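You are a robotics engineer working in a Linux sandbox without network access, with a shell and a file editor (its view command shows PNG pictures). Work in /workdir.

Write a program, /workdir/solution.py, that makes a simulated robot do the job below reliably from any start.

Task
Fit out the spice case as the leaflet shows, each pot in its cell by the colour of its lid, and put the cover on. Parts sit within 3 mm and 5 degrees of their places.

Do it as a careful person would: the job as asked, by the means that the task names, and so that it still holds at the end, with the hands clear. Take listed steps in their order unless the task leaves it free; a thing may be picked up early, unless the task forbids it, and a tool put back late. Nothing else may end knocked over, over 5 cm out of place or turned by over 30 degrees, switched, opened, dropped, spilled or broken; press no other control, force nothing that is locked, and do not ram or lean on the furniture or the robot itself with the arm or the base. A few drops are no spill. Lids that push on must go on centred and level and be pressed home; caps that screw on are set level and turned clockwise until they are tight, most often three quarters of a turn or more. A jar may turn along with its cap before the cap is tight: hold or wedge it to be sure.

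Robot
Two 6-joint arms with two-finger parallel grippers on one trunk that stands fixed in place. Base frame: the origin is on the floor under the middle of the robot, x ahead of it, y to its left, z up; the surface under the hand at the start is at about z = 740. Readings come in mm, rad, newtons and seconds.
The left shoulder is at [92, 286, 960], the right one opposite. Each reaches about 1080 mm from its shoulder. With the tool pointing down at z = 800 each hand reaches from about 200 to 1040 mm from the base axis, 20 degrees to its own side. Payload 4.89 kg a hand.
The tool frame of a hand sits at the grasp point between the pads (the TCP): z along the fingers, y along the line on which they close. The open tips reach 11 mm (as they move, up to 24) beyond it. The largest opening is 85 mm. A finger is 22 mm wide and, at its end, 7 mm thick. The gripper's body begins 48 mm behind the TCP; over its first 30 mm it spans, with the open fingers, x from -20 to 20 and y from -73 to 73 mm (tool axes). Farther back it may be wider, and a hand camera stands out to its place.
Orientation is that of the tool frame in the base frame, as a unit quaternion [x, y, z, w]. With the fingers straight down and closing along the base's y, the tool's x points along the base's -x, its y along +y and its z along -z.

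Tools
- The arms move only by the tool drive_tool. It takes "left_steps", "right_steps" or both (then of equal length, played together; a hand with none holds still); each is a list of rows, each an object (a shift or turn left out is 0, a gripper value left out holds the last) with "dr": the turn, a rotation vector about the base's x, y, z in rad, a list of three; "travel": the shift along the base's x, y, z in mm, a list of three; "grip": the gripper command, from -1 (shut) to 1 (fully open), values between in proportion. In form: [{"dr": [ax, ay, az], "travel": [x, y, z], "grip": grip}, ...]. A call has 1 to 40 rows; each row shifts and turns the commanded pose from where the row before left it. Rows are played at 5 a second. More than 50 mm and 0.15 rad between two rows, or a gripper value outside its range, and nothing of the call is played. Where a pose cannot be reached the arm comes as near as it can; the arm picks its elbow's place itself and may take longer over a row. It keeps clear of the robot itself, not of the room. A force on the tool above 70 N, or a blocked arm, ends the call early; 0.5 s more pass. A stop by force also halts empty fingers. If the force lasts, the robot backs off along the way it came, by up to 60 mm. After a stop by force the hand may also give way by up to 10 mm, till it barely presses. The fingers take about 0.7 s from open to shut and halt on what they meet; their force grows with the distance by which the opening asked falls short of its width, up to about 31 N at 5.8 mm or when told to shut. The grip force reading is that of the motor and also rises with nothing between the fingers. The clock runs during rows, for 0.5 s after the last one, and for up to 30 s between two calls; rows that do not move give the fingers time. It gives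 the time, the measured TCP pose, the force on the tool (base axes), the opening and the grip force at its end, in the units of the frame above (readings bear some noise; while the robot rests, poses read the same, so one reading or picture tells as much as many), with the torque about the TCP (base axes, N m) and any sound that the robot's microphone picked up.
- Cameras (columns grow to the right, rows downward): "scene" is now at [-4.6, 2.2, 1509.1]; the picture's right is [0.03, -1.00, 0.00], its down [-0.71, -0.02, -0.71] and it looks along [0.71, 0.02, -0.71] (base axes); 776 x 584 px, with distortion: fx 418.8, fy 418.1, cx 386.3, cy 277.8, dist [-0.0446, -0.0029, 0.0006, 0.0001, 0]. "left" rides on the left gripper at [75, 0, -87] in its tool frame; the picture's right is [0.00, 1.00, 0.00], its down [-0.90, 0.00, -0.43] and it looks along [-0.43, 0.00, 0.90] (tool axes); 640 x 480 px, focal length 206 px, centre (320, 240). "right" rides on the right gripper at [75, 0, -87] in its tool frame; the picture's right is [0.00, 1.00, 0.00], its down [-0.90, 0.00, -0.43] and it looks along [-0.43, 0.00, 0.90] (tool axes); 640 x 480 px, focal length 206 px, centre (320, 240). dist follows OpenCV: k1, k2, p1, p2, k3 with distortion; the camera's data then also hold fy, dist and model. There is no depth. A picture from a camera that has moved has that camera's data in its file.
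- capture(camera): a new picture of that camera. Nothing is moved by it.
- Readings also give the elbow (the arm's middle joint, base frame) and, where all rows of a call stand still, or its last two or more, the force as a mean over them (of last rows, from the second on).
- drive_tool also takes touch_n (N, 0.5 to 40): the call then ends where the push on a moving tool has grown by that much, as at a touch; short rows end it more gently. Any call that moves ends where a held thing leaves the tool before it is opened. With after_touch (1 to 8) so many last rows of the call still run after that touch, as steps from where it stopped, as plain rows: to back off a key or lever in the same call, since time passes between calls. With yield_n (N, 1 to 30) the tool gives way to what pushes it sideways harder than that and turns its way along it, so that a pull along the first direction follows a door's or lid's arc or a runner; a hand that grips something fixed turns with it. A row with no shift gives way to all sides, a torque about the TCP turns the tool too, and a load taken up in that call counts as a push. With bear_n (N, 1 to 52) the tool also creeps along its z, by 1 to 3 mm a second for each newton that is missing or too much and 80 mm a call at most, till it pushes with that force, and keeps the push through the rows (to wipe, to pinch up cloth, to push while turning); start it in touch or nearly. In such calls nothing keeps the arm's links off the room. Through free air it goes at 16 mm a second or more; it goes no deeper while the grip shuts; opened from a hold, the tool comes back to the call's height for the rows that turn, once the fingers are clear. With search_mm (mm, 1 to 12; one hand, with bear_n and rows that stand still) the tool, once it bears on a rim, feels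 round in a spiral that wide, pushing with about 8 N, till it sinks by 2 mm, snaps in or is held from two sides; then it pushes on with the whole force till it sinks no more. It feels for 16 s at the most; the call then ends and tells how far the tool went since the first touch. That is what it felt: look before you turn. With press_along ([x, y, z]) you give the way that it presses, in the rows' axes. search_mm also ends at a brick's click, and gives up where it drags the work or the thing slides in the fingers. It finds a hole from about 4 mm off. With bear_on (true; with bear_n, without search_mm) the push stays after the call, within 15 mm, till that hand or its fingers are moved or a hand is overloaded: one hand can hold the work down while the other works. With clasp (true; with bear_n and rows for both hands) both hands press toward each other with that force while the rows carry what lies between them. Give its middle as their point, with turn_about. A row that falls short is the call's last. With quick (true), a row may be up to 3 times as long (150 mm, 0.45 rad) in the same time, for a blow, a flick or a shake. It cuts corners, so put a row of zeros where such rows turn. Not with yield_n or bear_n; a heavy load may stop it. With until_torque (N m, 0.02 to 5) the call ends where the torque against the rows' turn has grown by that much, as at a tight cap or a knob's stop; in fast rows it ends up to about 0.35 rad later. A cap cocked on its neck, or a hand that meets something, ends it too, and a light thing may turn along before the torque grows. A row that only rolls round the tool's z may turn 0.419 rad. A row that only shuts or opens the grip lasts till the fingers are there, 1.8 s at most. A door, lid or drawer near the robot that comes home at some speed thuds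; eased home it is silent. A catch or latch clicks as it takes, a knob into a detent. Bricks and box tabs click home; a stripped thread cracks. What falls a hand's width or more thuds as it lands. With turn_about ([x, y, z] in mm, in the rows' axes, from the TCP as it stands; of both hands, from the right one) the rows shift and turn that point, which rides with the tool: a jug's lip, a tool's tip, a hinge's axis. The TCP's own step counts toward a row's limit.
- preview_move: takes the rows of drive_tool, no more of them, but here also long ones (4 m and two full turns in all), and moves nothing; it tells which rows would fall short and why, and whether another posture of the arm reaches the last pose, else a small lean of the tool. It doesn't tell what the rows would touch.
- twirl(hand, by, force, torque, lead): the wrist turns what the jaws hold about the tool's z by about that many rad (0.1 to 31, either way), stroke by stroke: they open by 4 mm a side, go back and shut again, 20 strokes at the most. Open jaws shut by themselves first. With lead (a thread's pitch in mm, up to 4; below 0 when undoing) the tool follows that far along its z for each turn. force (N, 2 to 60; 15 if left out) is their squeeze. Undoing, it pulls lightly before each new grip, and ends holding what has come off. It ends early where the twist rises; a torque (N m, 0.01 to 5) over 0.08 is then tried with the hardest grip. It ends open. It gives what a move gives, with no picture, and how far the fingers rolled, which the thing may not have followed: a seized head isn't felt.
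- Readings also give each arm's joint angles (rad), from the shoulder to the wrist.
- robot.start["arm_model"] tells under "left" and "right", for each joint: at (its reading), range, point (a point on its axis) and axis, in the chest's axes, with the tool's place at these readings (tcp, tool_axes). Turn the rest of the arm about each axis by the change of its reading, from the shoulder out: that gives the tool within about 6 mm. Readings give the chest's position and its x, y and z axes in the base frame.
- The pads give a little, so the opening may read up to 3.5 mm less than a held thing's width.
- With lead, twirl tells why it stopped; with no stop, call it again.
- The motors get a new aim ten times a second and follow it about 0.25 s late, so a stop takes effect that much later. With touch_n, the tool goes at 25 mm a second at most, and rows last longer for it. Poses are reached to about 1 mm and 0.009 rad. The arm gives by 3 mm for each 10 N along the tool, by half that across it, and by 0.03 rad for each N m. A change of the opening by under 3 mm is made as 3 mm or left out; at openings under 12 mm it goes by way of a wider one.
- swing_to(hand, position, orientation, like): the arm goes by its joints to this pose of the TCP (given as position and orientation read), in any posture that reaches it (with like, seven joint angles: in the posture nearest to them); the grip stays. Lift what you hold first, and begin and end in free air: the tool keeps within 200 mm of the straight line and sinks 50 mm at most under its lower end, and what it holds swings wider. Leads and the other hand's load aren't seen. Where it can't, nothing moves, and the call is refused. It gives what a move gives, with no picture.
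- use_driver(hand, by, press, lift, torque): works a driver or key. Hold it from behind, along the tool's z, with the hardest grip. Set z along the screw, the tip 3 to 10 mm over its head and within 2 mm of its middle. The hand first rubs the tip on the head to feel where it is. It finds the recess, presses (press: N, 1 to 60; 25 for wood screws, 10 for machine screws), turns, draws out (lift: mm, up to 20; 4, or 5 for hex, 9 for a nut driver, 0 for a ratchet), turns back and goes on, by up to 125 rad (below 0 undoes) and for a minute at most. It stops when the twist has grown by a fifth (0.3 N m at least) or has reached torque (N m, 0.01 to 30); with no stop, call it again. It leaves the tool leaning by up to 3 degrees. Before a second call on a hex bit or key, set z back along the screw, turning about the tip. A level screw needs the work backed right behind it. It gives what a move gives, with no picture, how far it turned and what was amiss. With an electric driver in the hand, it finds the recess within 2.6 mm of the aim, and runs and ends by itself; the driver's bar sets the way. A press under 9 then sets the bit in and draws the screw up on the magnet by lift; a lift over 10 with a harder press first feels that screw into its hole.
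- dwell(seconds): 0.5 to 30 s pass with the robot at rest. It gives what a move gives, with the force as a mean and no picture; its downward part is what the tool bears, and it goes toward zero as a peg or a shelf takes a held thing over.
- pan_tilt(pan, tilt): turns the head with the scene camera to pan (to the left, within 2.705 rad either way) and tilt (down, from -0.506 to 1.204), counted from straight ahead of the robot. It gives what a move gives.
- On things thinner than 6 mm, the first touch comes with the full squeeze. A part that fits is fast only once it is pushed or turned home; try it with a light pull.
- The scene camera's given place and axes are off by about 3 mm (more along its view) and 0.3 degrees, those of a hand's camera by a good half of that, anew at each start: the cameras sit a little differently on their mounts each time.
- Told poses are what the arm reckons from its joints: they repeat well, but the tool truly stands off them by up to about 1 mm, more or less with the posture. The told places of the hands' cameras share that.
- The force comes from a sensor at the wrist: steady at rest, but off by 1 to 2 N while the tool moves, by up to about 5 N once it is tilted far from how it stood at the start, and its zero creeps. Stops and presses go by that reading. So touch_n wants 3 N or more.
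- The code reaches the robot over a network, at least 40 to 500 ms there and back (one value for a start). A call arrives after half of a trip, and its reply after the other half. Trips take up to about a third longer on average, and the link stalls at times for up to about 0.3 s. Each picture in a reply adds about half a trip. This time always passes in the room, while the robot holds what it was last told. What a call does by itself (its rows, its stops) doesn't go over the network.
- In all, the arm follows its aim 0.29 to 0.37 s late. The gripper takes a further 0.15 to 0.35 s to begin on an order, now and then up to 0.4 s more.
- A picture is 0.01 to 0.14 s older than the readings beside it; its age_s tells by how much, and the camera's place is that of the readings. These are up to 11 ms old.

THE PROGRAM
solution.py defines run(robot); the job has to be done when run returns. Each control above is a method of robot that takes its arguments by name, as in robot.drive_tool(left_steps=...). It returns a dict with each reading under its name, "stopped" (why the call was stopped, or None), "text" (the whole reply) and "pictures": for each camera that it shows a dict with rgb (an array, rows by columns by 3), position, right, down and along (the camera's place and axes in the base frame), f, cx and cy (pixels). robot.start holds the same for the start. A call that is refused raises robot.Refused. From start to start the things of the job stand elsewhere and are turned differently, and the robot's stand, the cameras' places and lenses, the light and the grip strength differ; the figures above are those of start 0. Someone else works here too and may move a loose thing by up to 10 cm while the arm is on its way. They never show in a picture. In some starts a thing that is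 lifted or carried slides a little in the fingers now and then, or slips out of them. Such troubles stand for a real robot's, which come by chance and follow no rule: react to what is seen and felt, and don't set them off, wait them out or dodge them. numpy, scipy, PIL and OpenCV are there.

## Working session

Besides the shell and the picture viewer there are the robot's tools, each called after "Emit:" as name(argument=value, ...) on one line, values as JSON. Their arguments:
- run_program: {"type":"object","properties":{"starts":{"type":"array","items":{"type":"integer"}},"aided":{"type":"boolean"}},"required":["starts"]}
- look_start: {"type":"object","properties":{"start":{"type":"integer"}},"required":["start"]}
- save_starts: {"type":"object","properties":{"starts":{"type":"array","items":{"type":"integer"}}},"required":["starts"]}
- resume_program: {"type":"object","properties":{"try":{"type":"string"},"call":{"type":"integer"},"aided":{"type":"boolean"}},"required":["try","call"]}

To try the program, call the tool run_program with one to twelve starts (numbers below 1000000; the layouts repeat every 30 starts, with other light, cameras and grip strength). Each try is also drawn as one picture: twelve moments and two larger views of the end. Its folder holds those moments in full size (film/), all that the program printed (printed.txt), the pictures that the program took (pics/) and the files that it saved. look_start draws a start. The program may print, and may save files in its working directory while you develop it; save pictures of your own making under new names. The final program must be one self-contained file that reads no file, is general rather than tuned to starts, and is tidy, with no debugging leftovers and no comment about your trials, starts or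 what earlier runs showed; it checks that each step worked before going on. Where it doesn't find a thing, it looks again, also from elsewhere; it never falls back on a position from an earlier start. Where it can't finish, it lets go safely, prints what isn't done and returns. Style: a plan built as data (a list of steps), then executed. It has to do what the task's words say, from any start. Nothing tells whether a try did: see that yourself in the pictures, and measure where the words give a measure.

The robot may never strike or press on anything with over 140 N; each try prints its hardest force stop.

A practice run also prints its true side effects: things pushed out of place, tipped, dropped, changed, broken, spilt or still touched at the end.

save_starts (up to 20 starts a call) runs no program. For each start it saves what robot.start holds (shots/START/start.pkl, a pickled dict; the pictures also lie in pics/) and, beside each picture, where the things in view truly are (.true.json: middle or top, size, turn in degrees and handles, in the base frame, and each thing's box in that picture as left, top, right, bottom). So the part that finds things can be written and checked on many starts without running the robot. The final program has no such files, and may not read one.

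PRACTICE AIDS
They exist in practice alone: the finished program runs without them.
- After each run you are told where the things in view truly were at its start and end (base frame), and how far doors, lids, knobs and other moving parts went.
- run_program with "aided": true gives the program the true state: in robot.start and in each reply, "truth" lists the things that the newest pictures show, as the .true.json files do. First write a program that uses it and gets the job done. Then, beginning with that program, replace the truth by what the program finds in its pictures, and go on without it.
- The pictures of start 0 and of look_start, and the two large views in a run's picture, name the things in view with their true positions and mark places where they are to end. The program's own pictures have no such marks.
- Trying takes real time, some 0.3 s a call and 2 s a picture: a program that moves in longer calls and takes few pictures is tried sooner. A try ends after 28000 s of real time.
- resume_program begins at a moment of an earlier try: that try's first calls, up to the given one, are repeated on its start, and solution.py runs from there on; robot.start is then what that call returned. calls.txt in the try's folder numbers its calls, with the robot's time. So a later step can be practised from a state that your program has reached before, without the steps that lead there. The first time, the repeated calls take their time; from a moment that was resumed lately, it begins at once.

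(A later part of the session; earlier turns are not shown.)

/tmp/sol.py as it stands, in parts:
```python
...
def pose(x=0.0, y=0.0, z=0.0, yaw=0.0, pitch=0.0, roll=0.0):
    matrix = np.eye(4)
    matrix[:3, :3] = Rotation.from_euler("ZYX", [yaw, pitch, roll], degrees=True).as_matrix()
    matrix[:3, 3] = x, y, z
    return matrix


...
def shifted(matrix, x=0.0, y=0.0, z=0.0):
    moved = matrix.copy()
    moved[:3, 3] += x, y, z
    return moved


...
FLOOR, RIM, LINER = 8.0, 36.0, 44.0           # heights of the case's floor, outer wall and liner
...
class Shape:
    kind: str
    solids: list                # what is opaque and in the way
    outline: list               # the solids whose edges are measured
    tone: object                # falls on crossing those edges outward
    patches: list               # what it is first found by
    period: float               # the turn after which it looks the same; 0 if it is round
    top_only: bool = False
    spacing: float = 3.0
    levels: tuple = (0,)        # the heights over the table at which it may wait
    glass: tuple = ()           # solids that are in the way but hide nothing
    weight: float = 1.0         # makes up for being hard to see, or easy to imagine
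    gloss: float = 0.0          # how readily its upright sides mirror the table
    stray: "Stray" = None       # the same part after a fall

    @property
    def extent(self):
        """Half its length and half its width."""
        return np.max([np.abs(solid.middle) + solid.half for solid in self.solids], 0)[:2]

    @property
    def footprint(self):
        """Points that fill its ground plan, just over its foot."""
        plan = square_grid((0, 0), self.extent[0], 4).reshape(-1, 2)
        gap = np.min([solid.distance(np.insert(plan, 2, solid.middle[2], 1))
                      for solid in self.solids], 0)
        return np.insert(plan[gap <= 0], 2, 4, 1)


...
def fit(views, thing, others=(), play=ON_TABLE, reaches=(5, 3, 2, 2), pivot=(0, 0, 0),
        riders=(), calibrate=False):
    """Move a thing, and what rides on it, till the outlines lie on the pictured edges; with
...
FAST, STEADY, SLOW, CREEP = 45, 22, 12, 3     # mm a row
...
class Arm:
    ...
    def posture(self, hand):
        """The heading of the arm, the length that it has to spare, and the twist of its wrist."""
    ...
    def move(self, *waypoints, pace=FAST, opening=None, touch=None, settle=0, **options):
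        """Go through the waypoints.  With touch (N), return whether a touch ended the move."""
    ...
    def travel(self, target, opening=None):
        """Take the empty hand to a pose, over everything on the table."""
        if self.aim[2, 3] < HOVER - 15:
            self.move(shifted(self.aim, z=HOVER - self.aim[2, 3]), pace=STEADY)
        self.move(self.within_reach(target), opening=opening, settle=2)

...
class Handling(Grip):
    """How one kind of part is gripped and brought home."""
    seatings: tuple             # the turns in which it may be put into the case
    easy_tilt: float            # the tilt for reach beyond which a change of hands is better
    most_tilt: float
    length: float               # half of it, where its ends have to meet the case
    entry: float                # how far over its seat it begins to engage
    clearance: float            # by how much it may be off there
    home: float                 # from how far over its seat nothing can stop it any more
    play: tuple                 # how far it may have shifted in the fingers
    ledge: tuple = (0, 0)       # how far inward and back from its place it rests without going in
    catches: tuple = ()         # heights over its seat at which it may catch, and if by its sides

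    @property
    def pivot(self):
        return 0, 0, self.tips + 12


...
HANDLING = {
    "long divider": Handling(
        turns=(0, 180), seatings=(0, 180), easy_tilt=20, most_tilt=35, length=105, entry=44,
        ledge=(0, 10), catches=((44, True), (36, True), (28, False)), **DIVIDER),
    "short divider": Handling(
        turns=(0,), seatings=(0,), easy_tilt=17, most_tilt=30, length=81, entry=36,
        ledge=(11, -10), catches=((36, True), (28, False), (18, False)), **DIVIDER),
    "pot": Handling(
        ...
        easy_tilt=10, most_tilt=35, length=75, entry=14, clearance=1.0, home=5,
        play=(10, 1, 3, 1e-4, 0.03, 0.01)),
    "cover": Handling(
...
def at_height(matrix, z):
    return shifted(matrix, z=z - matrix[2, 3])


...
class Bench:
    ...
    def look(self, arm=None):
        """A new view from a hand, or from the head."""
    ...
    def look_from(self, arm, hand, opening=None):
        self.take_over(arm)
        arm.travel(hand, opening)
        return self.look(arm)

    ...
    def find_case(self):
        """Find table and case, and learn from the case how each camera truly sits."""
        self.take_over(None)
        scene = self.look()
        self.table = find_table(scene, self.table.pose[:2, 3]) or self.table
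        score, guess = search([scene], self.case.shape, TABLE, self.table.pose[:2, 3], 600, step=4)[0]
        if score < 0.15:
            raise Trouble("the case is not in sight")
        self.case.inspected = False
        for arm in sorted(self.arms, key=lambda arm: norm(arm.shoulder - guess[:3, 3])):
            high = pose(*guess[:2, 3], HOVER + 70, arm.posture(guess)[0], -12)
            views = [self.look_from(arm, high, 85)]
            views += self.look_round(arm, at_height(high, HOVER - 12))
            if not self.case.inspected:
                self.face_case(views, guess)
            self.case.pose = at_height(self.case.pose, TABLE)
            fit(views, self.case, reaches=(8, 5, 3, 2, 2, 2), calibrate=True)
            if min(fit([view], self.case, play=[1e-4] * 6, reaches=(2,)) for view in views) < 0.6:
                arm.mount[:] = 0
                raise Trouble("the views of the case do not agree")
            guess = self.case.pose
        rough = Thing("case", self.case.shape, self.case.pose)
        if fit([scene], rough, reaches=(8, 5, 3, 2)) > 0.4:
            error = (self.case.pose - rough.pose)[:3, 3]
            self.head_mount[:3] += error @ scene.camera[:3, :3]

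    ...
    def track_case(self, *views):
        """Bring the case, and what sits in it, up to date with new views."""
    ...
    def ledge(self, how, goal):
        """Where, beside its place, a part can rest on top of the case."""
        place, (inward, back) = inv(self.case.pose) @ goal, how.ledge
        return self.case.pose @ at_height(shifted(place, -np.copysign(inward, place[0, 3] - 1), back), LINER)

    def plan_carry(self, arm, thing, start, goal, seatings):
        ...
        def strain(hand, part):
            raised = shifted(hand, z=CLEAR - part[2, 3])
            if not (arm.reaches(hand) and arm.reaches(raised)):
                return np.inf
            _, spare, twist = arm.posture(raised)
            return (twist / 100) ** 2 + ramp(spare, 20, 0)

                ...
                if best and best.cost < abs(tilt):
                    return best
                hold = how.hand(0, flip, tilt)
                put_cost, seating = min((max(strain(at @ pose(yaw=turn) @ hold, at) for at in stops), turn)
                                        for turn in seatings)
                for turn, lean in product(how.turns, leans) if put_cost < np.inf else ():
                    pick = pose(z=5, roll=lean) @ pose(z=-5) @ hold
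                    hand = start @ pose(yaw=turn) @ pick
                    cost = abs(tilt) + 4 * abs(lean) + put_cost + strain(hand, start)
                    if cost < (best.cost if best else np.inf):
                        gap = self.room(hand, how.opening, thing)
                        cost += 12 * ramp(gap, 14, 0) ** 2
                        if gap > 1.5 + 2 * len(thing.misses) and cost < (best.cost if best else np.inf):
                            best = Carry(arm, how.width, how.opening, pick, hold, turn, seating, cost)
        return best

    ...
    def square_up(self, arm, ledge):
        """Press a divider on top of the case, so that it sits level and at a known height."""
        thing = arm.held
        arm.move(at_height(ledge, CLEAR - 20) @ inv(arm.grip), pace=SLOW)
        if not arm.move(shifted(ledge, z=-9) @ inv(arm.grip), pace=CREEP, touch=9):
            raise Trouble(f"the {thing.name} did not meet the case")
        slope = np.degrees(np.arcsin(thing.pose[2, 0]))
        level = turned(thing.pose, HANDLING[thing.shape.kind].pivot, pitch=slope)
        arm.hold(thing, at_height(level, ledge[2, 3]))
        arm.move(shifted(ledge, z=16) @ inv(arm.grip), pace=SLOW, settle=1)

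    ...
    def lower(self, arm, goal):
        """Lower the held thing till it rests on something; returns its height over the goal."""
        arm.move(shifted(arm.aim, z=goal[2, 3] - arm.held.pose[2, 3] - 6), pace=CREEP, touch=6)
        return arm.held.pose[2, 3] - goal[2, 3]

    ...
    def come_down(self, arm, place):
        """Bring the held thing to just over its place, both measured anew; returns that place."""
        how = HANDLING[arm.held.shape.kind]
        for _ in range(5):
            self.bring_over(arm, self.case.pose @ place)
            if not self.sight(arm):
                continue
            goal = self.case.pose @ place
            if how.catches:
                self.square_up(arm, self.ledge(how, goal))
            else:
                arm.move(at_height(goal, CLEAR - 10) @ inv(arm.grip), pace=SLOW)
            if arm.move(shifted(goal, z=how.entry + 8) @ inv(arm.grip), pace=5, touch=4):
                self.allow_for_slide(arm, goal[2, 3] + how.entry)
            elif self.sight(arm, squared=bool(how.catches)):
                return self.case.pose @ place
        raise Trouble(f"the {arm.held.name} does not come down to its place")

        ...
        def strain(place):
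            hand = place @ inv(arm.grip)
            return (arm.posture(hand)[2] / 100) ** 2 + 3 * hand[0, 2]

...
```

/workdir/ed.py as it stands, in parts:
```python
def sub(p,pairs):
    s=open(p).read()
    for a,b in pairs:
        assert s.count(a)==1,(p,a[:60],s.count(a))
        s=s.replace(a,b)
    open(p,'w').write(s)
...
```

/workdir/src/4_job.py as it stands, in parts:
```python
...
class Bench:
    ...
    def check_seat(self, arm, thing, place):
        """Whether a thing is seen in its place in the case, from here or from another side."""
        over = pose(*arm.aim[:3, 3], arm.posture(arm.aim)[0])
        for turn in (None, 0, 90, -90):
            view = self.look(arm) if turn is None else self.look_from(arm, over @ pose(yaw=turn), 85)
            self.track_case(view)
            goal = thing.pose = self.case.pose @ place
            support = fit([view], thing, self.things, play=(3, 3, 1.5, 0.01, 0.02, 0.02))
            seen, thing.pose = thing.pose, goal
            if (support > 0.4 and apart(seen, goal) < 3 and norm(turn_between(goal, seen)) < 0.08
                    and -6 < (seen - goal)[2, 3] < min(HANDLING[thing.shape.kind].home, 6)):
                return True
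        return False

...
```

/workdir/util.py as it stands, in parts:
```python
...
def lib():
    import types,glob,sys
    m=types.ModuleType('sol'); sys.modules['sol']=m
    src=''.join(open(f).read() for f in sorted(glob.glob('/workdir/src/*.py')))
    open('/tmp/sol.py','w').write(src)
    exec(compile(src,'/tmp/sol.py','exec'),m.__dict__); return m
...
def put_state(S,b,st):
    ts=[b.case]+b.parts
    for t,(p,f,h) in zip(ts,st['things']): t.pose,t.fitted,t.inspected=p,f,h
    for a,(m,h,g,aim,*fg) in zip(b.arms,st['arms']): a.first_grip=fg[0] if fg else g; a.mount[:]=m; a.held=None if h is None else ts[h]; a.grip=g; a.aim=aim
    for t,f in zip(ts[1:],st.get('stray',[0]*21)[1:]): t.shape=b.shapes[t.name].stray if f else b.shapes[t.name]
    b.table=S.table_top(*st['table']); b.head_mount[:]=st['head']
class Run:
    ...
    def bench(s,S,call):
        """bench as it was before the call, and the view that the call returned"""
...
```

View /tmp/m.png

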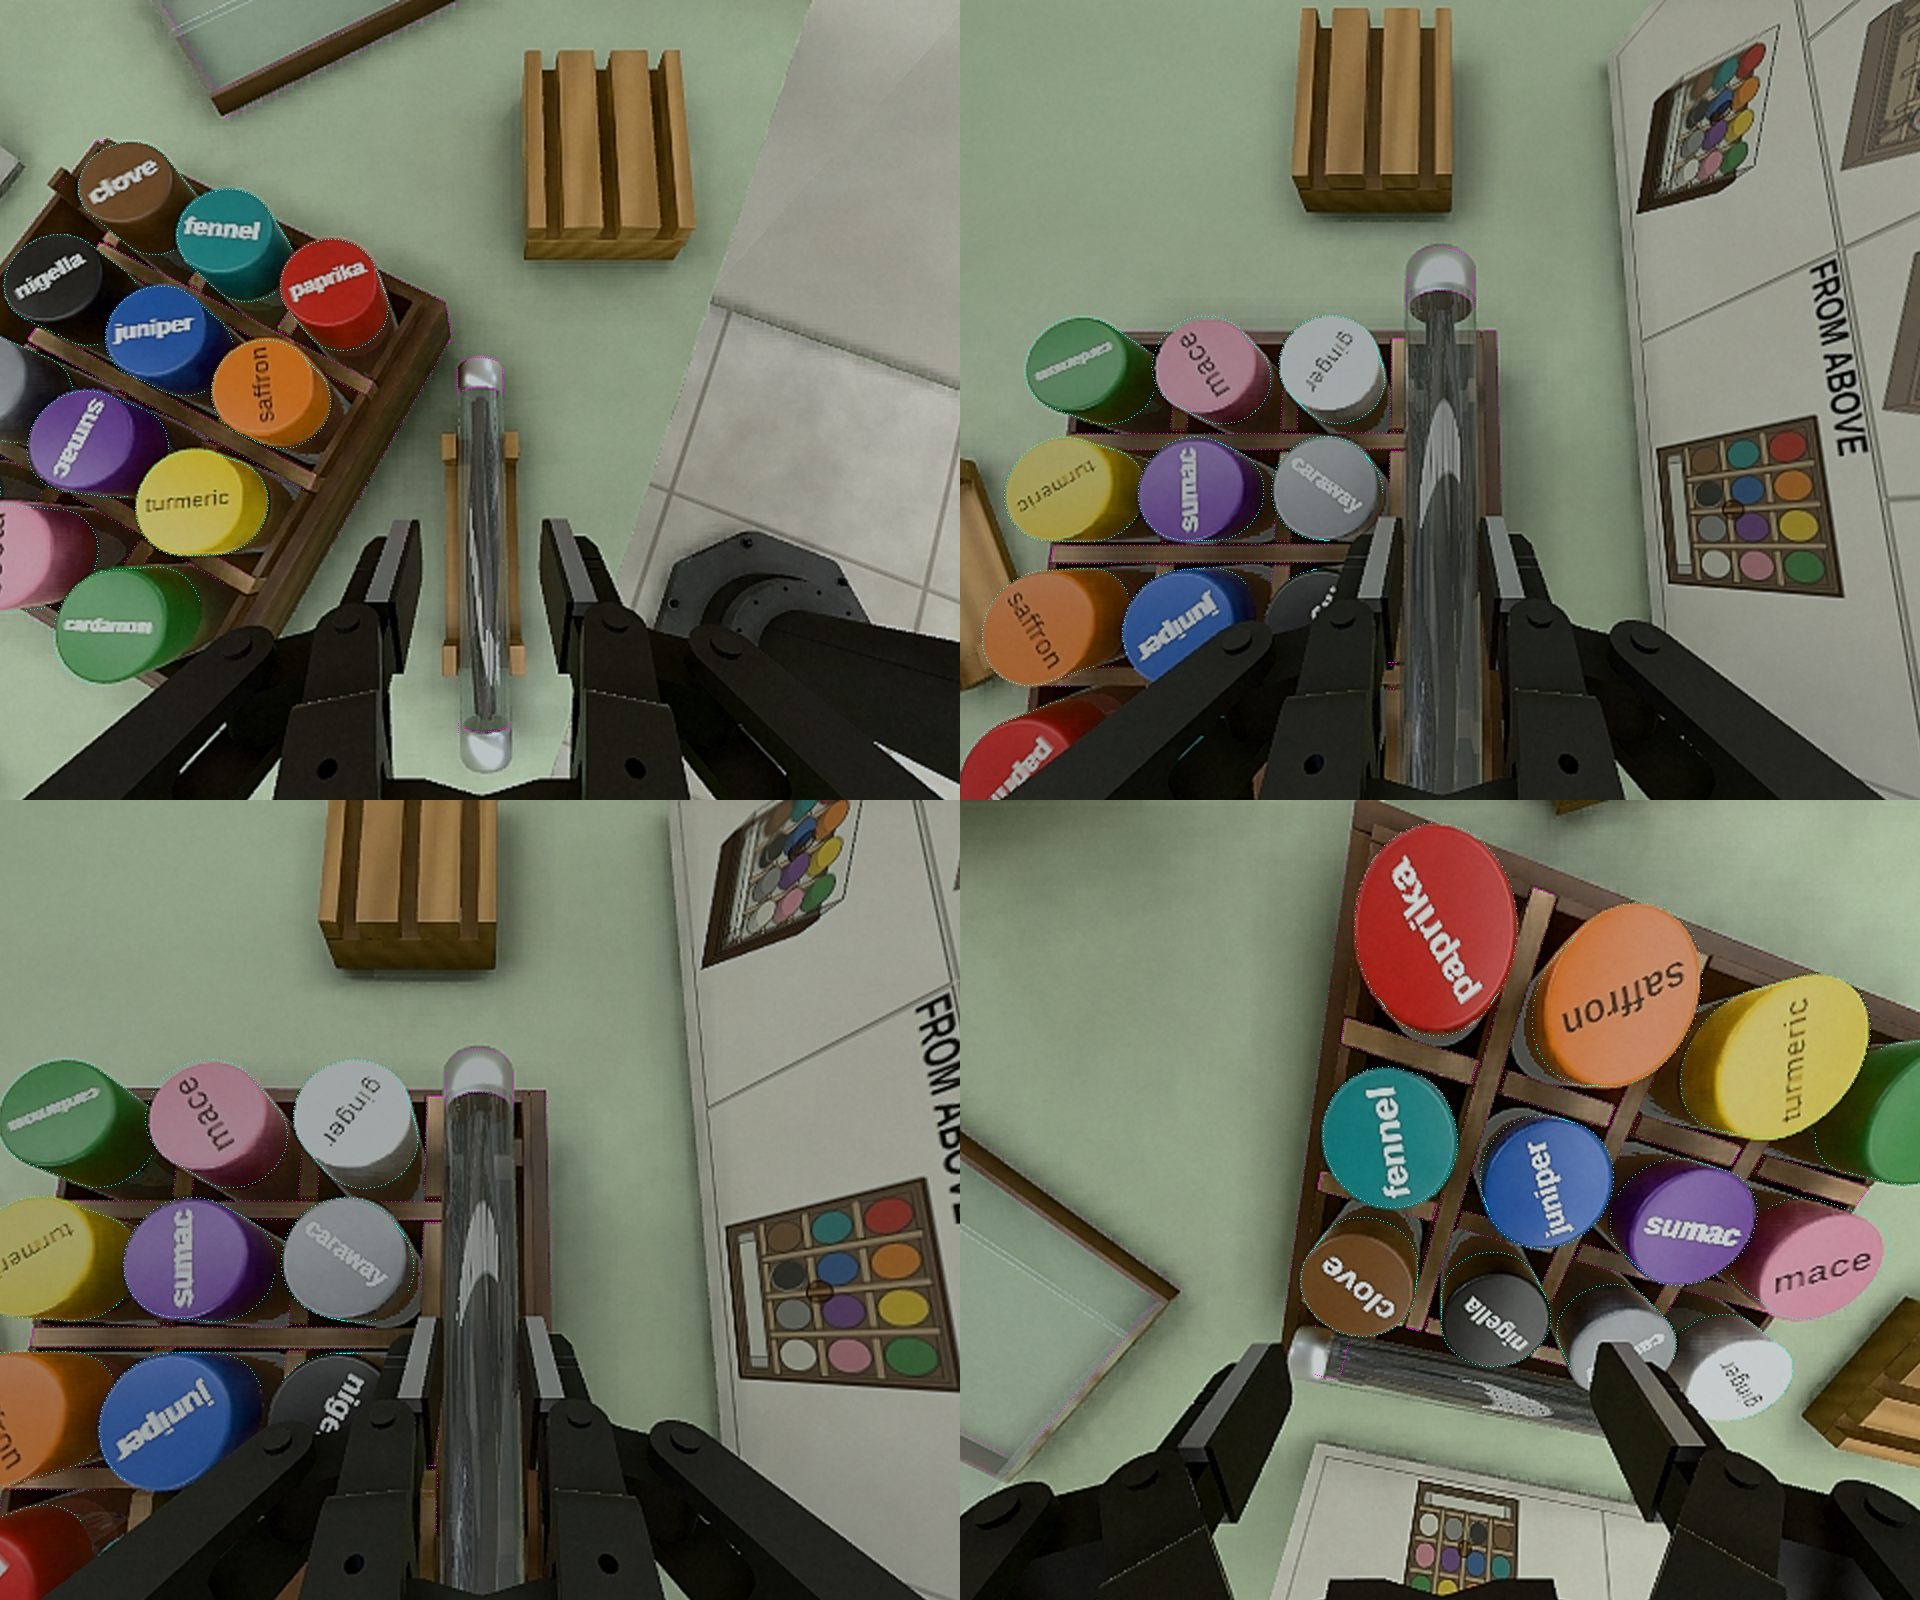

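```bash
cd /workdir && cat ed.py && cat > /tmp/e.py <<'E'
from ed import *
sub(J,[
("fit(views, self.case, reaches=(8, 5, 3, 2, 2, 2), calibrate=True)","fit(views, self.case, reaches=(14, 8, 8, 5, 3, 2, 2, 2), calibrate=True)"),
("    ledge: tuple = (0, 0)       # how far inward and back from its place it rests without going in\n",
 "    ledge: tuple = ()           # how far inward, back and up from its seat it is pressed level\n"),
("ledge=(0, 10), catches","ledge=(0, 10, 36), catches"),
("ledge=(11, -10), catches","ledge=(11, -10, 36), catches"),
("        play=(10, 1, 3, 1e-4, 0.03, 0.01)),","        play=(10, 1, 3, 1e-4, 0.03, 0.01), ledge=(0, 0, 0)),"),
('''        """Where, beside its place, a part can rest on top of the case."""
        place, (inward, back) = inv(self.case.pose) @ goal, how.ledge
        return self.case.pose @ at_height(shifted(place, -np.copysign(inward, place[0, 3] - 1), back), LINER)
''','''        """Where, near its place, a part can rest on the case without catching anywhere."""
        place, (inward, back, up) = inv(self.case.pose) @ goal, how.ledge or (0, 0, 0)
        return self.case.pose @ shifted(place, -np.copysign(inward, place[0, 3] - 1), back, up)
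'''),
('''"""Press a divider on top of the case, so that it sits level and at a known height."""''','''"""Press a long thing on the case, so that it sits level and at a known height."""'''),
("shifted(ledge, z=-9) @ inv(arm.grip), pace=CREEP, touch=9","shifted(ledge, z=-16) @ inv(arm.grip), pace=CREEP, touch=9"),
("            if how.catches:\n                self.square_up","            if how.ledge:\n                self.square_up"),
("squared=bool(how.catches)","squared=bool(how.ledge)"),
("arm.held.pose[2, 3] - 6), pace=CREEP","arm.held.pose[2, 3] - 12), pace=CREEP"),
])
E
PYTHONPATH=. python3 /tmp/e.py; python3 -c "
import util
R=util.Run('25:16')
print({t['name'] for e in R.L for t in e[2].get('truth') or []})"; for d in runs/02[345]_start*; do echo $d; awk '/STEP tube/,/STEP cover/' $d/printed.txt | grep -E "held|lowered|seat" | cut -c18-110; done
```

```text
def sub(p,pairs):
    s=open(p).read()
    for a,b in pairs:
        assert s.count(a)==1,(p,a[:60],s.count(a))
        s=s.replace(a,b)
    open(p,'w').write(s)
def between(p,a,b,new):
    s=open(p).read(); i=s.index(a); j=s.index(b,i) if b else len(s)
    open(p,'w').write(s[:i]+new+s[j:])
P,V,A,J='src/1_parts.py','src/2_vision.py','src/3_arm.py','src/4_job.py'
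{'saffron pot', 'clove pot', 'long divider', 'cardamom pot', 'paprika pot', 'short divider', 'turmeric pot', 'sumac pot', 'spice case', 'juniper pot', 'fennel pot', 'mace pot'}
runs/023_start14
   held change (-1.85 -0.10 -0.13 | 0.26 -0.1 -0.0) sup 0.82 0.83 24.2 at (725.56 -73.36 836.
   held change (0.00 -0.03 0.05 | -0.10 0.0 -0.0) sup 0.90 0.95 24.2 at (725.73 -74.62 801.64
   lowered () (-0.02 0.06 -0.81 | 0.07 0.1 -0.0) [-0.49  0.51  2.9 ] [-0.19  0.21  0.05]
   seat tube True (0.15 -0.83 -0.01 | -0.08 -0.3 0.0) sup 0.97 looks 1
runs/023_start17
   held change (-2.19 -0.38 0.02 | 0.18 -0.0 -0.0) sup 0.91 0.91 23.9 at (732.36 -156.24 836.
   held change (-0.03 -0.02 -0.02 | -0.01 0.0 0.0) sup 0.84 0.95 23.9 at (732.15 -157.19 801.
   lowered () (0.19 -0.12 -1.29 | -0.13 -0.0 -0.3) [ 0.31 -0.18  2.8 ] [-0.03  0.1   0.04]
   seat tube True (0.54 -0.94 0.67 | 0.02 0.1 0.0) sup 0.96 looks 1
runs/023_start19
  held change (-0.29 -0.13 0.07 | -0.04 0.0 -0.0) sup 0.70 0.87 24.0 at (700.48 -133.78 835.9
  held change (0.41 0.10 2.24 | 0.02 -1.0 0.0) sup 0.76 0.97 24.0 at (700.11 -132.79 802.98 |
  lowered () (0.08 -0.13 2.31 | 0.48 0.1 -0.3) [ 0.42 -0.15  0.8 ] [ 0.08  0.06 -0.02]
  held change (-0.52 -0.24 -2.20 | -0.29 1.0 -0.0) sup 0.97 0.97 24.0 at (698.49 -131.87 778.
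  seat tube True (-0.57 0.51 1.47 | -0.15 0.3 -0.0) sup 0.95 looks 1
runs/023_start3
   held change (-1.54 -0.30 -0.21 | 0.41 0.0 0.0) sup 0.74 0.77 23.7 at (699.46 -125.11 835.2
   held change (0.02 -0.04 0.14 | -0.21 0.0 0.0) sup 0.73 0.99 23.7 at (698.95 -126.25 800.22
   lowered () (0.15 -0.60 -0.23 | -0.62 -0.3 0.3) [-0.4   0.54  1.8 ] [-0.02 -0.08  0.03]
   seat tube True (0.24 -0.02 0.58 | -0.38 -0.0 0.0) sup 0.95 looks 1
runs/024_start0
  held change (-1.66 0.36 -0.02 | -0.24 -0.0 0.0) sup 0.91 0.91 23.5 at (791.77 104.64 836.24
  held change (-0.03 -0.03 0.02 | 0.03 0.0 -0.0) sup 0.94 0.94 23.5 at (793.52 104.17 800.64 
  lowered () (0.40 0.37 -1.18 | -0.09 -0.2 -0.1) [-1.41  1.07  3.7 ] [-0.09  0.33 -0.04]
  seat tube True (0.29 -0.36 -0.19 | -0.07 -0.4 0.0) sup 0.98 looks 1
runs/024_start10
   held change (-0.15 -0.19 0.71 | 0.09 -6.5 -0.0) sup 0.41 0.62 24.1 at (647.58 -171.38 836.
   held change (-1.31 -0.35 -3.16 | -0.11 4.0 -0.0) sup 0.54 0.66 24.1 at (647.65 -169.52 798
   lowered () (0.52 -0.01 -0.53 | -0.55 0.2 0.6) [ 0.2  -0.61  0.  ] [0.08 0.04 0.01]
   seat tube True (0.80 -0.59 1.20 | -0.05 0.2 0.0) sup 0.92 looks 1
runs/024_start13
  held change (-3.10 -0.23 0.05 | 0.09 0.0 0.0) sup 0.77 0.77 24.0 at (571.13 -152.31 835.94 
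  held change (-0.02 0.04 0.05 | 0.04 0.0 -0.0) sup 0.77 0.83 24.0 at (570.84 -154.76 800.69 
  lowered () (-0.12 -0.18 -1.76 | -0.22 -0.0 -0.0) [0.28 0.22 0.5 ] [-0.08  0.17  0.06]
  seat tube True (-0.08 -0.46 0.38 | -0.21 -0.1 0.0) sup 0.96 looks 1
runs/024_start15
   held change (-1.34 0.24 1.55 | 0.18 -2.6 -0.0) sup 0.67 0.89 23.9 at (637.11 -45.24 837.09
   held change (-1.01 -0.30 -3.55 | -0.24 2.5 0.0) sup 0.85 0.98 23.9 at (636.74 -45.37 797.2
   lowered () (0.16 0.46 -0.36 | -0.06 0.1 0.1) [ 0.   -0.91  1.  ] [ 0.11  0.03 -0.01]
   seat tube True (-0.04 -0.51 0.50 | -0.07 -0.2 0.0) sup 0.94 looks 1
runs/024_start16
  held change (-0.68 2.03 -0.06 | -0.90 -0.0 0.0) sup 0.36 0.44 24.2 at (693.19 171.81 835.62
  lowered () (0.52 0.39 0.00 | -0.01 -0.3 0.4) [-0.6 -0.   0.9] [ 0.01 -0.2  -0.01]
   held change (-1.30 0.54 0.01 | 0.21 -0.0 -0.0) sup 0.41 0.49 23.8 at (627.30 212.98 834.85
   lowered () (2.68 -0.53 -0.52 | 0.29 -0.6 -0.1) [ 0.9  1.4 -0.6] [-0.2   0.09  0.03]
   held change (0.33 0.41 0.09 | 0.02 0.0 0.0) sup 0.56 0.65 24.2 at (690.59 186.90 835.48 | 
   lowered () (2.65 -1.00 1.14 | 0.34 -1.0 -0.1) [1.5 0.9 0.4] [-0.15  0.08  0.03]
   held change (0.41 0.17 1.90 | -0.10 -5.4 0.0) sup 0.60 0.77 24.2 at (627.76 214.33 837.64 
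   lowered () (3.24 -1.14 1.57 | 0.48 -0.8 -0.2) [1.3 1.2 0.4] [-0.14  0.15  0.02]
   held change (-0.45 -0.34 -0.09 | -0.52 -0.1 0.0) sup 0.57 0.63 23.8 at (687.44 201.53 835.
   lowered () (2.89 -0.52 0.08 | -0.03 -0.4 0.0) [ 1.5  1.4 -0.6] [-0.2   0.23  0.03]
   held change (0.13 -0.26 -0.11 | 0.16 -0.1 -0.0) sup 0.56 0.65 24.2 at (627.53 214.52 835.6
   lowered () (2.49 -0.62 -0.62 | 0.25 0.1 -0.2) [ 1.8  1.4 -0.2] [-0.19  0.25  0.02]
   held change (0.48 1.01 -0.17 | 0.14 -0.1 -0.0) sup 0.58 0.69 23.8 at (690.28 186.82 836.10
   lowered () (1.79 -0.51 -0.61 | 0.46 0.1 -0.1) [1.9 1.  0.7] [-0.07  0.55 -0.03]
   held change (0.05 -0.89 -0.07 | -0.52 -0.1 0.0) sup 0.65 0.70 23.8 at (631.84 218.17 835.9
   lowered () (2.15 -0.42 -0.34 | 0.12 0.2 -0.1) [ 2.3  1.1 -0.9] [-0.19  0.35  0.01]
   held change (0.18 -0.50 -0.01 | 0.11 -0.0 -0.0) sup 0.52 0.62 23.8 at (691.77 158.25 835.6
   lowered () (2.86 -0.79 0.93 | 0.52 -0.8 0.2) [2.3 1.9 0.1] [-0.22  0.18  0.03]
   held change (-0.01 0.31 0.01 | -0.02 -0.0 0.0) sup 0.59 0.70 23.8 at (630.89 218.42 835.20
   lowered () (2.96 -0.18 0.26 | 0.14 -1.0 0.2) [2.1 1.9 2. ] [-0.14  0.63 -0.06]
   held change (-0.06 -0.16 -0.02 | -0.59 -0.0 0.0) sup 0.68 0.68 23.8 at (690.64 170.24 836.
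   lowered () (2.86 -0.42 -0.79 | 0.30 -0.4 0.2) [1.9 1.4 0.6] [-0.12  0.22  0.08]
   held change (0.07 0.25 -0.10 | 0.46 -0.1 -0.0) sup 0.57 0.69 23.8 at (631.19 218.07 835.77
   lowered () (2.02 -0.16 -0.44 | 0.38 0.2 0.1) [1.2 1.8 0.8] [-0.2  -0.    0.04]
   held change (-0.43 -0.84 -5.03 | -0.60 0.8 -0.0) sup 0.43 0.72 24.2 at (692.28 173.90 831.
   lowered () (2.33 -0.48 -3.28 | 0.21 0.3 -0.1) [2.8 1.  3.7] [-0.2   0.8   0.02]
   held change (0.50 -0.14 -0.11 | -0.59 -0.1 0.0) sup 0.57 0.66 24.2 at (627.73 214.59 835.3
   lowered () (2.33 -0.03 -0.33 | 0.06 0.2 -0.0) [ 1.9  1.2 -1.2] [-0.18  0.22  0.01]
   held change (0.53 0.74 -0.06 | 0.32 -0.0 -0.0) sup 0.63 0.71 23.8 at (690.74 186.90 835.51
   lowered () (2.77 -0.32 1.45 | 0.24 -0.8 -0.0) [2.4 1.1 0.3] [-0.15  0.19  0.02]
   held change (8.17 1.10 -12.70 | -0.44 -2.0 0.0) sup 0.26 0.62 24.2 at (631.29 205.89 821.7
   lowered () (0.97 -0.56 -6.37 | 0.04 0.3 -0.0) [ 0.3 -0.3 -1. ] [0.08 0.06 0.02]
 TEXT ['stopped in row 6 (right hand): the held thing left the tool; the commanded pose is no
   held change (0.49 0.46 -0.17 | -0.38 -0.1 0.0) sup 0.56 0.69 23.8 at (690.51 173.00 835.74
   lowered () (0.33 -0.24 -0.60 | -0.06 0.3 -0.2) [1.5 1.5 0. ] [-0.23  0.19 -0.01]
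   held change (0.20 -0.82 -0.05 | -0.12 -0.0 0.0) sup 0.62 0.62 23.8 at (635.70 220.16 835.7
   lowered () (0.08 0.00 -0.48 | 0.04 -0.0 0.2) [ 2.2  1.  -0.4] [-0.11  0.49 -0.06]
   held change (0.21 0.53 1.44 | -0.28 -5.0 0.0) sup 0.57 0.72 23.8 at (690.71 171.99 837.32 
   lowered () (0.72 -1.13 0.69 | 0.21 -0.5 -0.1) [ 2.6  1.1 -0.1] [-0.15  0.22  0.03]
   held change (0.78 -0.25 -0.09 | -0.50 -0.1 0.0) sup 0.59 0.65 24.2 at (631.75 216.71 835.6
   lowered () (-0.07 -0.36 -0.83 | 0.15 0.2 -0.1) [2.5 0.8 0.7] [-0.14  0.46  0.  ]
]   held change (-0.17 0.58 -0.43 | -0.51 -3.8 0.0) sup 0.56 0.72 23.8 at (690.37 164.10 835.
]   lowered () (0.73 -0.09 5.08 | 0.05 -0.3 0.0) [ 2.   1.  -1.9] [-0.16  0.3  -0.02]
]   held change (-2.14 0.12 -11.02 | 1.13 5.6 0.0) sup 0.32 0.63 23.8 at (716.78 -118.95 824.
]   lowered () (-0.26 0.18 -6.26 | 0.13 0.4 0.1) [-2.63  0.56  2.  ] [-0.23  0.1   0.04]
]   held change (-2.88 -0.18 -0.03 | 0.01 0.0 0.0) sup 0.69 0.71 23.8 at (638.62 226.63 835.6
]   lowered () (0.40 -0.43 2.25 | 0.42 -0.1 0.2) [ 0.1 -0.1 -0.3] [ 0.04 -0.04  0.02]
]   held change (0.00 0.06 -2.69 | -0.15 -4.8 0.0) sup 0.36 0.71 23.8 at (694.70 176.21 833.0
]   held change (2.07 0.01 4.11 | 0.19 -0.7 -0.0) sup 0.36 0.55 23.8 at (720.89 -120.46 839.9
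]   held change (-2.54 -0.51 -8.67 | -0.29 5.0 -0.0) sup 0.23 0.58 23.8 at (716.23 -119.30 82
]   lowered () (0.33 0.60 -4.14 | -0.31 -0.2 0.1) [-3.11  1.55  3.6 ] [-0.29 -0.57 -0.08]
]   held change (10.41 0.61 -18.06 | -0.28 -2.7 0.0) sup 0.30 0.62 23.8 at (639.87 213.07 817
]   lowered () (0.33 0.65 -6.18 | 0.37 -0.1 -0.1) [-0.3 -0.2 -0.3] [ 0.05 -0.01  0.02]
]   held change (0.52 -0.36 -0.43 | 0.15 -6.1 -0.0) sup 0.33 0.75 23.8 at (691.00 165.11 835.
]   lowered () (1.01 -0.43 0.33 | 0.22 -0.3 0.2) [ 1.8  0.7 -0.4] [-0.09  0.15  0.01]
]   held change (-1.68 -1.03 -7.21 | -0.32 -1.6 0.0) sup 0.45 0.76 23.8 at (632.23 214.38 828
]   lowered () (0.93 -0.11 -5.91 | -0.16 0.0 -0.2) [ 2.2  1.1 -1.1] [-0.22  0.25 -0.01]
]   held change (1.21 0.28 1.25 | -0.21 -3.2 0.0) sup 0.38 0.72 24.2 at (690.03 173.29 836.77
]   lowered () (0.79 -0.04 4.40 | 0.11 0.1 0.1) [ 1.9  0.7 -2.1] [-0.13  0.28 -0.07]
]   held change (1.97 -0.55 1.87 | 0.25 -4.9 -0.0) sup 0.27 0.73 23.8 at (720.32 -120.96 837.
]   held change (-2.13 0.12 -7.58 | -0.16 4.3 0.0) sup 0.46 0.61 23.8 at (716.39 -118.97 828.
]   lowered () (0.04 0.37 -4.82 | -0.20 0.1 0.4) [-0.9   1.42  1.1 ] [-0.22 -0.22 -0.03]
]   held change (9.53 0.84 -22.67 | -0.38 -2.4 0.0) sup 0.35 0.69 23.8 at (691.86 168.93 812.
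]   lowered () (1.37 -0.95 -6.52 | 0.12 0.1 -0.5) [ 0.3 -0.2  0.1] [0.06 0.07 0.03]
]   held change (0.86 -0.16 -1.24 | -0.03 -3.9 0.0) sup 0.31 0.62 23.8 at (719.62 -120.15 834
]   lowered () (-0.51 0.59 1.98 | 0.28 -0.6 0.2) [-1.34  0.73 -1.  ] [-0.15 -0.25 -0.04]
]   held change (-2.67 -0.27 -0.00 | -0.12 0.0 -0.0) sup 0.89 0.90 23.8 at (689.94 180.76 835
]   lowered () (2.43 -0.38 1.99 | 0.05 -0.2 -0.1) [ 0.5 -0.4  0.8] [ 0.11 -0.01  0.01]
]   held change (1.41 -0.39 -0.29 | 0.22 -3.6 -0.0) sup 0.50 0.71 23.8 at (720.26 -120.24 835
]   lowered () (0.11 0.92 3.25 | -0.16 -0.1 0.1) [-1.48  0.76 -1.9 ] [-0.12 -0.24 -0.02]
]   held change (-3.05 -0.19 -0.03 | -0.13 0.0 -0.0) sup 0.88 0.89 23.8 at (690.14 180.00 836
]   lowered () (3.09 -0.85 2.83 | 0.20 0.0 -0.3) [0.3 0.8 0.1] [-0.07  0.04  0.03]
]   held change (1.19 -0.28 -0.52 | 0.22 -3.9 -0.0) sup 0.35 0.69 23.8 at (719.79 -119.09 835
]   lowered () (-0.88 2.24 -0.28 | 0.29 -0.3 0.6) [-1.98  0.82  0.9 ] [-0.2  -0.06  0.02]
]   held change (-1.90 -0.19 0.01 | -0.01 -0.0 -0.0) sup 0.85 0.85 23.8 at (689.56 178.75 835
]   lowered () (2.38 -0.39 1.69 | 0.31 0.4 -0.4) [0.9 0.6 1.2] [-0.08  0.29  0.02]
]   held change (0.86 -0.43 0.33 | 0.26 -3.2 -0.0) sup 0.22 0.70 24.2 at (718.94 -118.93 835.
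]   lowered () (-1.05 2.42 3.64 | -0.02 -0.3 0.4) [-1.48  0.76 -2.1 ] [-0.13 -0.22 -0.03]
]   held change (-1.89 -0.14 -0.03 | -0.06 0.0 -0.0) sup 0.75 0.75 23.8 at (638.26 222.15 835
]   lowered () (3.38 -0.20 1.18 | -0.30 -0.3 0.0) [0.7 0.6 1. ] [-0.07  0.07  0.02]
]   held change (0.08 -0.22 -0.09 | -1.09 -0.1 0.0) sup 0.62 0.70 24.2 at (691.02 162.92 836.
]   lowered () (2.59 -0.11 0.43 | 0.37 -0.5 0.2) [ 1.4  1.4 -0.6] [-0.19  0.17  0.  ]
]   held change (-3.36 1.49 -0.02 | 0.69 0.0 0.0) sup 0.40 0.44 23.8 at (629.27 215.12 836.12
]   lowered () (1.93 0.08 0.10 | 0.53 0.4 0.2) [ 1.3  0.8 -1.4] [-0.15  0.22 -0.04]
]   held change (0.27 0.00 -0.04 | -0.91 -0.0 0.0) sup 0.67 0.75 23.8 at (690.72 158.42 835.8
]   lowered () (3.17 -0.67 0.56 | 0.55 -0.4 0.2) [ 0.5  1.  -0.8] [-0.19  0.03 -0.02]
runs/024_start18
   held change (-0.28 -0.23 0.06 | 0.05 0.0 0.0) sup 0.90 0.90 23.7 at (633.87 -51.00 835.66 
   held change (-0.00 -0.07 -0.07 | 0.05 -0.0 -0.0) sup 0.87 0.96 23.7 at (634.50 -51.29 800.
   lowered () (0.17 -0.43 -1.06 | -0.16 -0.0 -0.3) [1.25 2.3  1.8 ] [-0.32  0.19  0.  ]
   seat tube True (0.47 -0.73 0.47 | -0.01 -0.2 0.0) sup 0.95 looks 1
runs/025_start16
  held change (-5.59 0.11 -7.63 | -0.03 -0.6 0.0) sup 0.63 0.91 24.2 at (909.32 21.50 827.76 
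  held change (-0.57 -0.26 -2.32 | 0.13 0.8 0.0) sup 0.55 0.79 23.8 at (908.63 16.13 798.37 |
  lowered () (-0.49 0.07 -5.47 | -0.03 -0.5 0.2) [-3.03 -1.82  0.6 ] [ 0.26 -0.38 -0.12]
  seat tube True (1.38 1.24 0.32 | 0.44 -0.3 -0.0) sup 0.51 looks 2
runs/025_start36
   held change (-0.39 -0.40 -0.15 | 0.02 0.0 0.0) sup 0.88 0.92 24.0 at (743.86 -13.67 835.18
   held change (-0.19 0.26 -0.89 | 0.13 0.4 0.0) sup 0.79 0.96 24.0 at (744.25 -14.42 799.61 
   lowered () (-0.08 -0.15 -0.64 | -0.26 0.2 -0.3) [0.72 0.98 1.2 ] [-0.16  0.09  0.03]
   seat tube True (-0.13 -0.35 0.91 | -0.40 0.6 0.0) sup 0.99 looks 1
```

```bash
cd /workdir && cat > /tmp/e.py <<'E'
from ed import *
sub(J,[
("shifted(ledge, z=-16) @ inv(arm.grip), pace=CREEP, touch=9","shifted(ledge, z=-9 - arm.sag) @ inv(arm.grip), pace=CREEP, touch=9"),
("        arm.move(shifted(arm.aim, z=goal[2, 3] - arm.held.pose[2, 3] - 12), pace=CREEP, touch=6)\n",
 "        drop = arm.held.pose[2, 3] - goal[2, 3] + arm.sag + 6\n        arm.move(shifted(arm.aim, z=-drop), pace=CREEP, touch=6)\n"),
("                    cost = abs(tilt) + 4 * abs(lean) + put_cost + strain(hand, start)\n",
 "                    cost = abs(tilt) + 4 * abs(lean) + put_cost + strain(hand, start)\n                    cost += 0.08 * max(-tilt, 0)      # tilted that way, the camera sees less\n"),
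])
sub(A,[('''    @property
    def opening(self):''','''    @property
    def sag(self):
        """How far the held thing seems to have slid down."""
        return max((self.hand @ (self.first_grip - self.grip))[2, 3], 0)

    @property
    def opening(self):''')])
E
PYTHONPATH=. python3 /tmp/e.py; cat > t35.py <<'E'
import util,sys,glob,re,numpy as np,collections
S=util.lib(); st=collections.defaultdict(list)
for d in sorted(glob.glob('runs/02[345]_start*')):
    n=d[5:].replace('_start',':'); R=util.Run(n)
    for m in re.finditer(r'\[c(\d+) .*seat (.*) (True|False)',open(d+'/printed.txt').read()):
        c=int(m[1])
        if c not in R.pic: continue
        b,arm,v=R.bench(S,c); util.put_state(S,b,R.L[c+1][3])
        k=c
        while all(a[1] is None for a in R.L[k][3]['arms']): k-=1
        t=([b.case]+b.parts)[[a[1] for a in R.L[k][3]['arms'] if a[1] is not None][0]]; g=t.pose; how=S.HANDLING[t.shape.kind]; out=[]
        for off in (0,5,-5):
          for play,reach in (((3,3,1.5,.01,.02,.02),(5,3,2,2)),((6,3,1.5,.01,.02,.02),(12,6,3,2,2))):
            t.pose=g@S.pose(off); s=S.fit([v],t,b.things,play,reach); e=(np.linalg.inv(g)@t.pose)[:3,3]; out.append([s,*e])
        st[t.shape.kind].append(out)
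        if t.name=='tube' or out[1][0]<0.45 or np.hypot(*out[1][1:3])>2.5: print(n,t.name,' | '.join('%.2f %.1f %.1f %.1f'%tuple(o) for o in out))
E
python3 t35.py
```

```text
023:14 tube 0.91 0.2 -0.6 0.6 | 0.91 0.2 -0.6 0.7 | 0.62 3.0 -0.6 -1.0 | 0.91 0.2 -0.6 0.7 | 0.76 -5.5 -0.6 4.0 | 0.91 0.2 -0.6 0.7
023:14 cover 0.63 -0.6 -0.6 -0.5 | 0.69 -3.4 -0.7 -0.3 | 0.52 3.2 -0.7 -0.4 | 0.61 2.6 -1.1 -1.8 | 0.69 -3.4 -0.7 -0.3 | 0.69 -3.4 -0.7 -0.3
023:17 black pot 0.50 0.4 0.9 0.3 | 0.43 -1.1 -0.3 1.4 | 0.52 1.5 0.9 -0.3 | 0.52 0.8 0.9 0.1 | 0.51 -6.6 0.6 -1.9 | 0.40 -6.7 0.6 -1.0
023:17 tube 0.86 0.6 -1.0 1.3 | 0.87 0.6 -1.0 1.4 | 0.57 3.5 -1.1 -1.2 | 0.86 0.6 -1.0 1.4 | 0.78 -5.8 -0.9 4.3 | 0.86 0.6 -1.0 1.4
023:19 tube 0.77 -0.6 0.4 2.4 | 0.77 -0.6 0.4 2.4 | 0.41 2.8 0.2 -0.6 | 0.77 -0.6 0.4 2.4 | 0.70 -6.3 0.5 3.9 | 0.77 -0.6 0.4 2.4
023:3 tube 0.93 0.3 -0.0 1.3 | 0.93 0.3 -0.0 1.3 | 0.64 3.4 -0.1 -0.8 | 0.93 0.3 -0.0 1.3 | 0.78 -5.1 -0.0 3.9 | 0.93 0.3 -0.0 1.3
023:3 cover 0.84 -2.6 -0.5 -0.6 | 0.84 -2.6 -0.5 -0.6 | 0.75 3.8 -0.7 -0.6 | 0.76 3.8 -0.7 -0.6 | 0.84 -2.6 -0.5 -0.6 | 0.84 -2.6 -0.5 -0.6
024:0 black pot 0.51 1.7 -0.1 -0.6 | 0.31 -4.7 1.8 0.0 | 0.35 3.7 -0.4 -0.4 | 0.52 2.3 -0.1 -0.9 | 0.41 -6.1 -0.2 0.1 | 0.25 -7.7 1.0 -0.0
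024:0 tube 0.99 0.4 -0.4 0.6 | 0.99 0.4 -0.4 0.6 | 0.73 2.9 -0.4 -0.6 | 0.99 0.4 -0.4 0.6 | 0.84 -5.7 -0.4 4.2 | 0.99 0.4 -0.4 0.6
024:0 cover 0.89 -0.5 -0.1 -0.8 | 0.64 -2.7 -0.1 -0.4 | 0.83 3.3 -0.2 -0.7 | 0.82 3.3 -0.2 -0.7 | 0.72 -4.7 -0.1 -0.7 | 0.68 -4.2 0.0 -0.7
024:10 brown pot 0.42 0.9 -1.3 1.9 | 0.42 0.9 -1.3 1.9 | 0.45 2.0 -0.4 1.1 | 0.42 1.1 -1.3 1.9 | 0.37 -0.1 -1.8 2.2 | 0.39 0.6 -1.5 2.0
024:10 black pot 0.43 -0.2 0.2 0.6 | 0.44 -0.3 0.1 0.7 | 0.47 1.2 0.5 -0.3 | 0.42 0.3 0.4 0.3 | 0.34 -6.1 0.8 -0.5 | 0.44 -0.7 0.1 1.1
024:10 tube 0.65 0.5 -0.5 1.9 | 0.63 0.5 -0.5 1.9 | 0.45 2.4 -0.5 -0.6 | 0.64 0.5 -0.5 1.9 | 0.64 -4.6 -0.7 4.1 | 0.63 0.5 -0.5 1.9
024:13 tube 0.83 0.0 -0.4 1.1 | 0.83 0.0 -0.4 1.1 | 0.60 2.7 -0.6 -0.6 | 0.83 0.0 -0.4 1.1 | 0.79 -5.8 -0.3 3.9 | 0.83 0.0 -0.4 1.1
024:13 cover 0.73 -1.3 -0.7 -3.4 | 0.53 -2.8 -0.5 0.2 | 0.88 1.9 -0.7 -3.5 | 0.88 1.9 -0.7 -3.5 | 0.68 -5.2 0.3 -1.7 | 0.67 -5.2 0.3 -1.8
024:15 tube 0.91 -0.0 -0.4 1.2 | 0.88 0.0 -0.4 1.3 | 0.55 3.2 -0.4 -1.0 | 0.88 0.0 -0.4 1.3 | 0.78 -6.0 -0.5 4.3 | 0.89 0.0 -0.4 1.3
024:15 cover 0.78 -0.4 -0.1 -0.4 | 0.81 -3.0 -0.1 -0.4 | 0.65 3.6 -0.1 -0.4 | 0.65 3.6 -0.1 -0.4 | 0.81 -3.0 -0.1 -0.4 | 0.81 -3.0 -0.1 -0.4
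024:18 tube 0.96 0.5 -0.7 1.1 | 0.96 0.5 -0.7 1.1 | 0.63 2.9 -0.8 -0.4 | 0.96 0.5 -0.7 1.1 | 0.85 -6.3 -0.6 3.9 | 0.85 -6.3 -0.6 3.9
024:18 cover 0.59 -0.6 -0.1 0.1 | 0.61 -2.9 -0.2 0.1 | 0.56 3.5 -0.5 -1.2 | 0.56 3.5 -0.5 -1.2 | 0.61 -2.9 -0.2 0.0 | 0.61 -2.9 -0.2 0.0
025:16 tube 0.51 1.4 1.2 0.3 | 0.97 6.8 1.7 0.1 | 0.97 6.8 1.7 0.1 | 0.97 6.9 1.7 0.1 | 0.47 -7.0 1.8 0.2 | 0.32 -7.4 -1.0 -0.2
025:36 black pot 0.46 -0.1 0.1 1.2 | 0.39 -2.1 -0.1 2.1 | 0.46 1.2 -0.0 0.2 | 0.47 0.1 0.1 1.1 | 0.41 -6.3 0.5 0.1 | 0.41 -6.4 0.5 0.1
025:36 tube 0.99 -0.1 -0.3 0.9 | 0.98 -0.1 -0.4 0.9 | 0.77 2.4 -0.4 -0.6 | 0.98 -0.1 -0.3 0.9 | 0.82 -5.7 -0.4 4.0 | 0.99 -0.1 -0.3 0.9
```

```bash
cd /workdir && cat > /tmp/e.py <<'E'
from ed import *
sub(J,[
("    ledge: tuple = ()  ","    slack: float = 3            # how far along it may lie from its place once it is in the case\n    ledge: tuple = ()  "),
("0.03, 0.01), ledge=(0, 0, 0)),","0.03, 0.01), slack=7, ledge=(0, 0, 0)),"),
('''        over = pose(*arm.aim[:3, 3], arm.posture(arm.aim)[0])
        for turn in (None, 0, 90, -90):
            view = self.look(arm) if turn is None else self.look_from(arm, over @ pose(yaw=turn), 85)
            self.track_case(view)
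            goal = thing.pose = self.case.pose @ place
            support = fit([view], thing, self.things, play=(3, 3, 1.5, 0.01, 0.02, 0.02))
''','''        how, heading = HANDLING[thing.shape.kind], arm.posture(arm.aim)[0]
        for turn in (None, 0, 90, -90):
            if turn is not None:
                arm.travel(pose(*arm.aim[:3, 3], heading + turn), 85)
            view = self.look(arm)
            self.track_case(view)
            goal = thing.pose = self.case.pose @ place
            support = fit([view], thing, self.things, (how.slack, 3, 1.5, 0.01, 0.02, 0.02),
                          (2 * how.slack - 1, how.slack, 3, 2, 2))
'''),
("min(HANDLING[thing.shape.kind].home, 6)","min(how.home, 6)"),
])
E
PYTHONPATH=. python3 /tmp/e.py; grep -nE '.{101,}' src/*.py
```

```text
src/1_parts.py:133:                yield self.line(offset, 3 - i - j, faces[0], shape.spacing, 12 if sight[0] < 0 else 3)
src/1_parts.py:255:    """How unlike a lid's colour a pixel is, in standard deviations; shade and glare count little."""
src/1_parts.py:338:    solids = [Solid(x, (0, 18), (0, 8)) for x in upper] + [Solid(x, (-18, 0), (0, 8)) for x in lower]
src/1_parts.py:358:                 stray=flat_divider_shape([(-81.25, 81.25)], between_slots(77, (-26.5, 26.5), 10.6)))
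src/1_parts.py:429:        return Thing(self.name, stray, turned(self.pose @ inv(stray.standing), stray.pivot, roll=roll))
src/1_parts.py:442:        return np.min([solid.distance(local) for solid in (*self.shape.solids, *self.shape.glass)], 0)
src/2_vision.py:334:            support = fit(views, thing, near, ANYHOW, (2 * reach, reach, reach, 3, 2, 2), shape.pivot)
src/3_arm.py:21:    return list(product((-11, 0, 11), (-opening / 2 - 5, opening / 2 + 5), [2 - fingertip(opening)]))
src/4_job.py:185:        score, guess = search([scene], self.case.shape, TABLE, self.table.pose[:2, 3], 600, step=4)[0]
src/4_job.py:230:        dividers = [part for part in fitted if "divider" in part.name and not self.is_covered(np.inf)]
src/4_job.py:284:                                         2 * missing.count(shape) + 1, self.things, step=3, reach=3):
src/4_job.py:298:        return [(merit, seen) for merit, seen in found if merit > 0.1 and self.has_room(seen, others)]
src/4_job.py:328:        """Take a sighting for a part; what nearly stands in the usual way, or lies flat, does so."""
src/4_job.py:418:        return (camera[2] > TABLE + 30 and wrist[0] < max(hand[0, 3] + 30, self.table.pose[0, 3] + LEAFLET_FOOT)
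src/4_job.py:447:                put_cost, seating = min((max(strain(at @ pose(yaw=turn) @ hold, at) for at in stops), turn)
src/4_job.py:457:                        if gap > 1.5 + 2 * len(thing.misses) and cost < (best.cost if best else np.inf):
src/4_job.py:458:                            best = Carry(arm, how.width, how.opening, pick, hold, turn, seating, cost)
src/4_job.py:472:        bare &= self.table.covers(ground, -25) & (grid[..., 0] < self.table.pose[0, 3] + LEAFLET_FOOT)
src/4_job.py:612:            aim = nudge(np.array([x, y, 0, 0, 0, -0.5 * miss[1, 0] * askew]), wanted[:3, 3]) @ arm.aim
src/4_job.py:782:            for x, turn, tilt in product(grip.places, {*grip.turns, grip.turns[0] + 180}, grip.tilts):
src/4_job.py:792:                    yield Carry(arm, grip.width, grip.opening, pick, pick, cost=cost, attitude=attitude)
src/4_job.py:835:                if self.allows(carry.arm, carry.spot @ carry.pick, carry.opening, thing) and suits(index):
src/4_job.py:958:        """Carry a step out; after any trouble look over the table anew, each time from elsewhere."""
```

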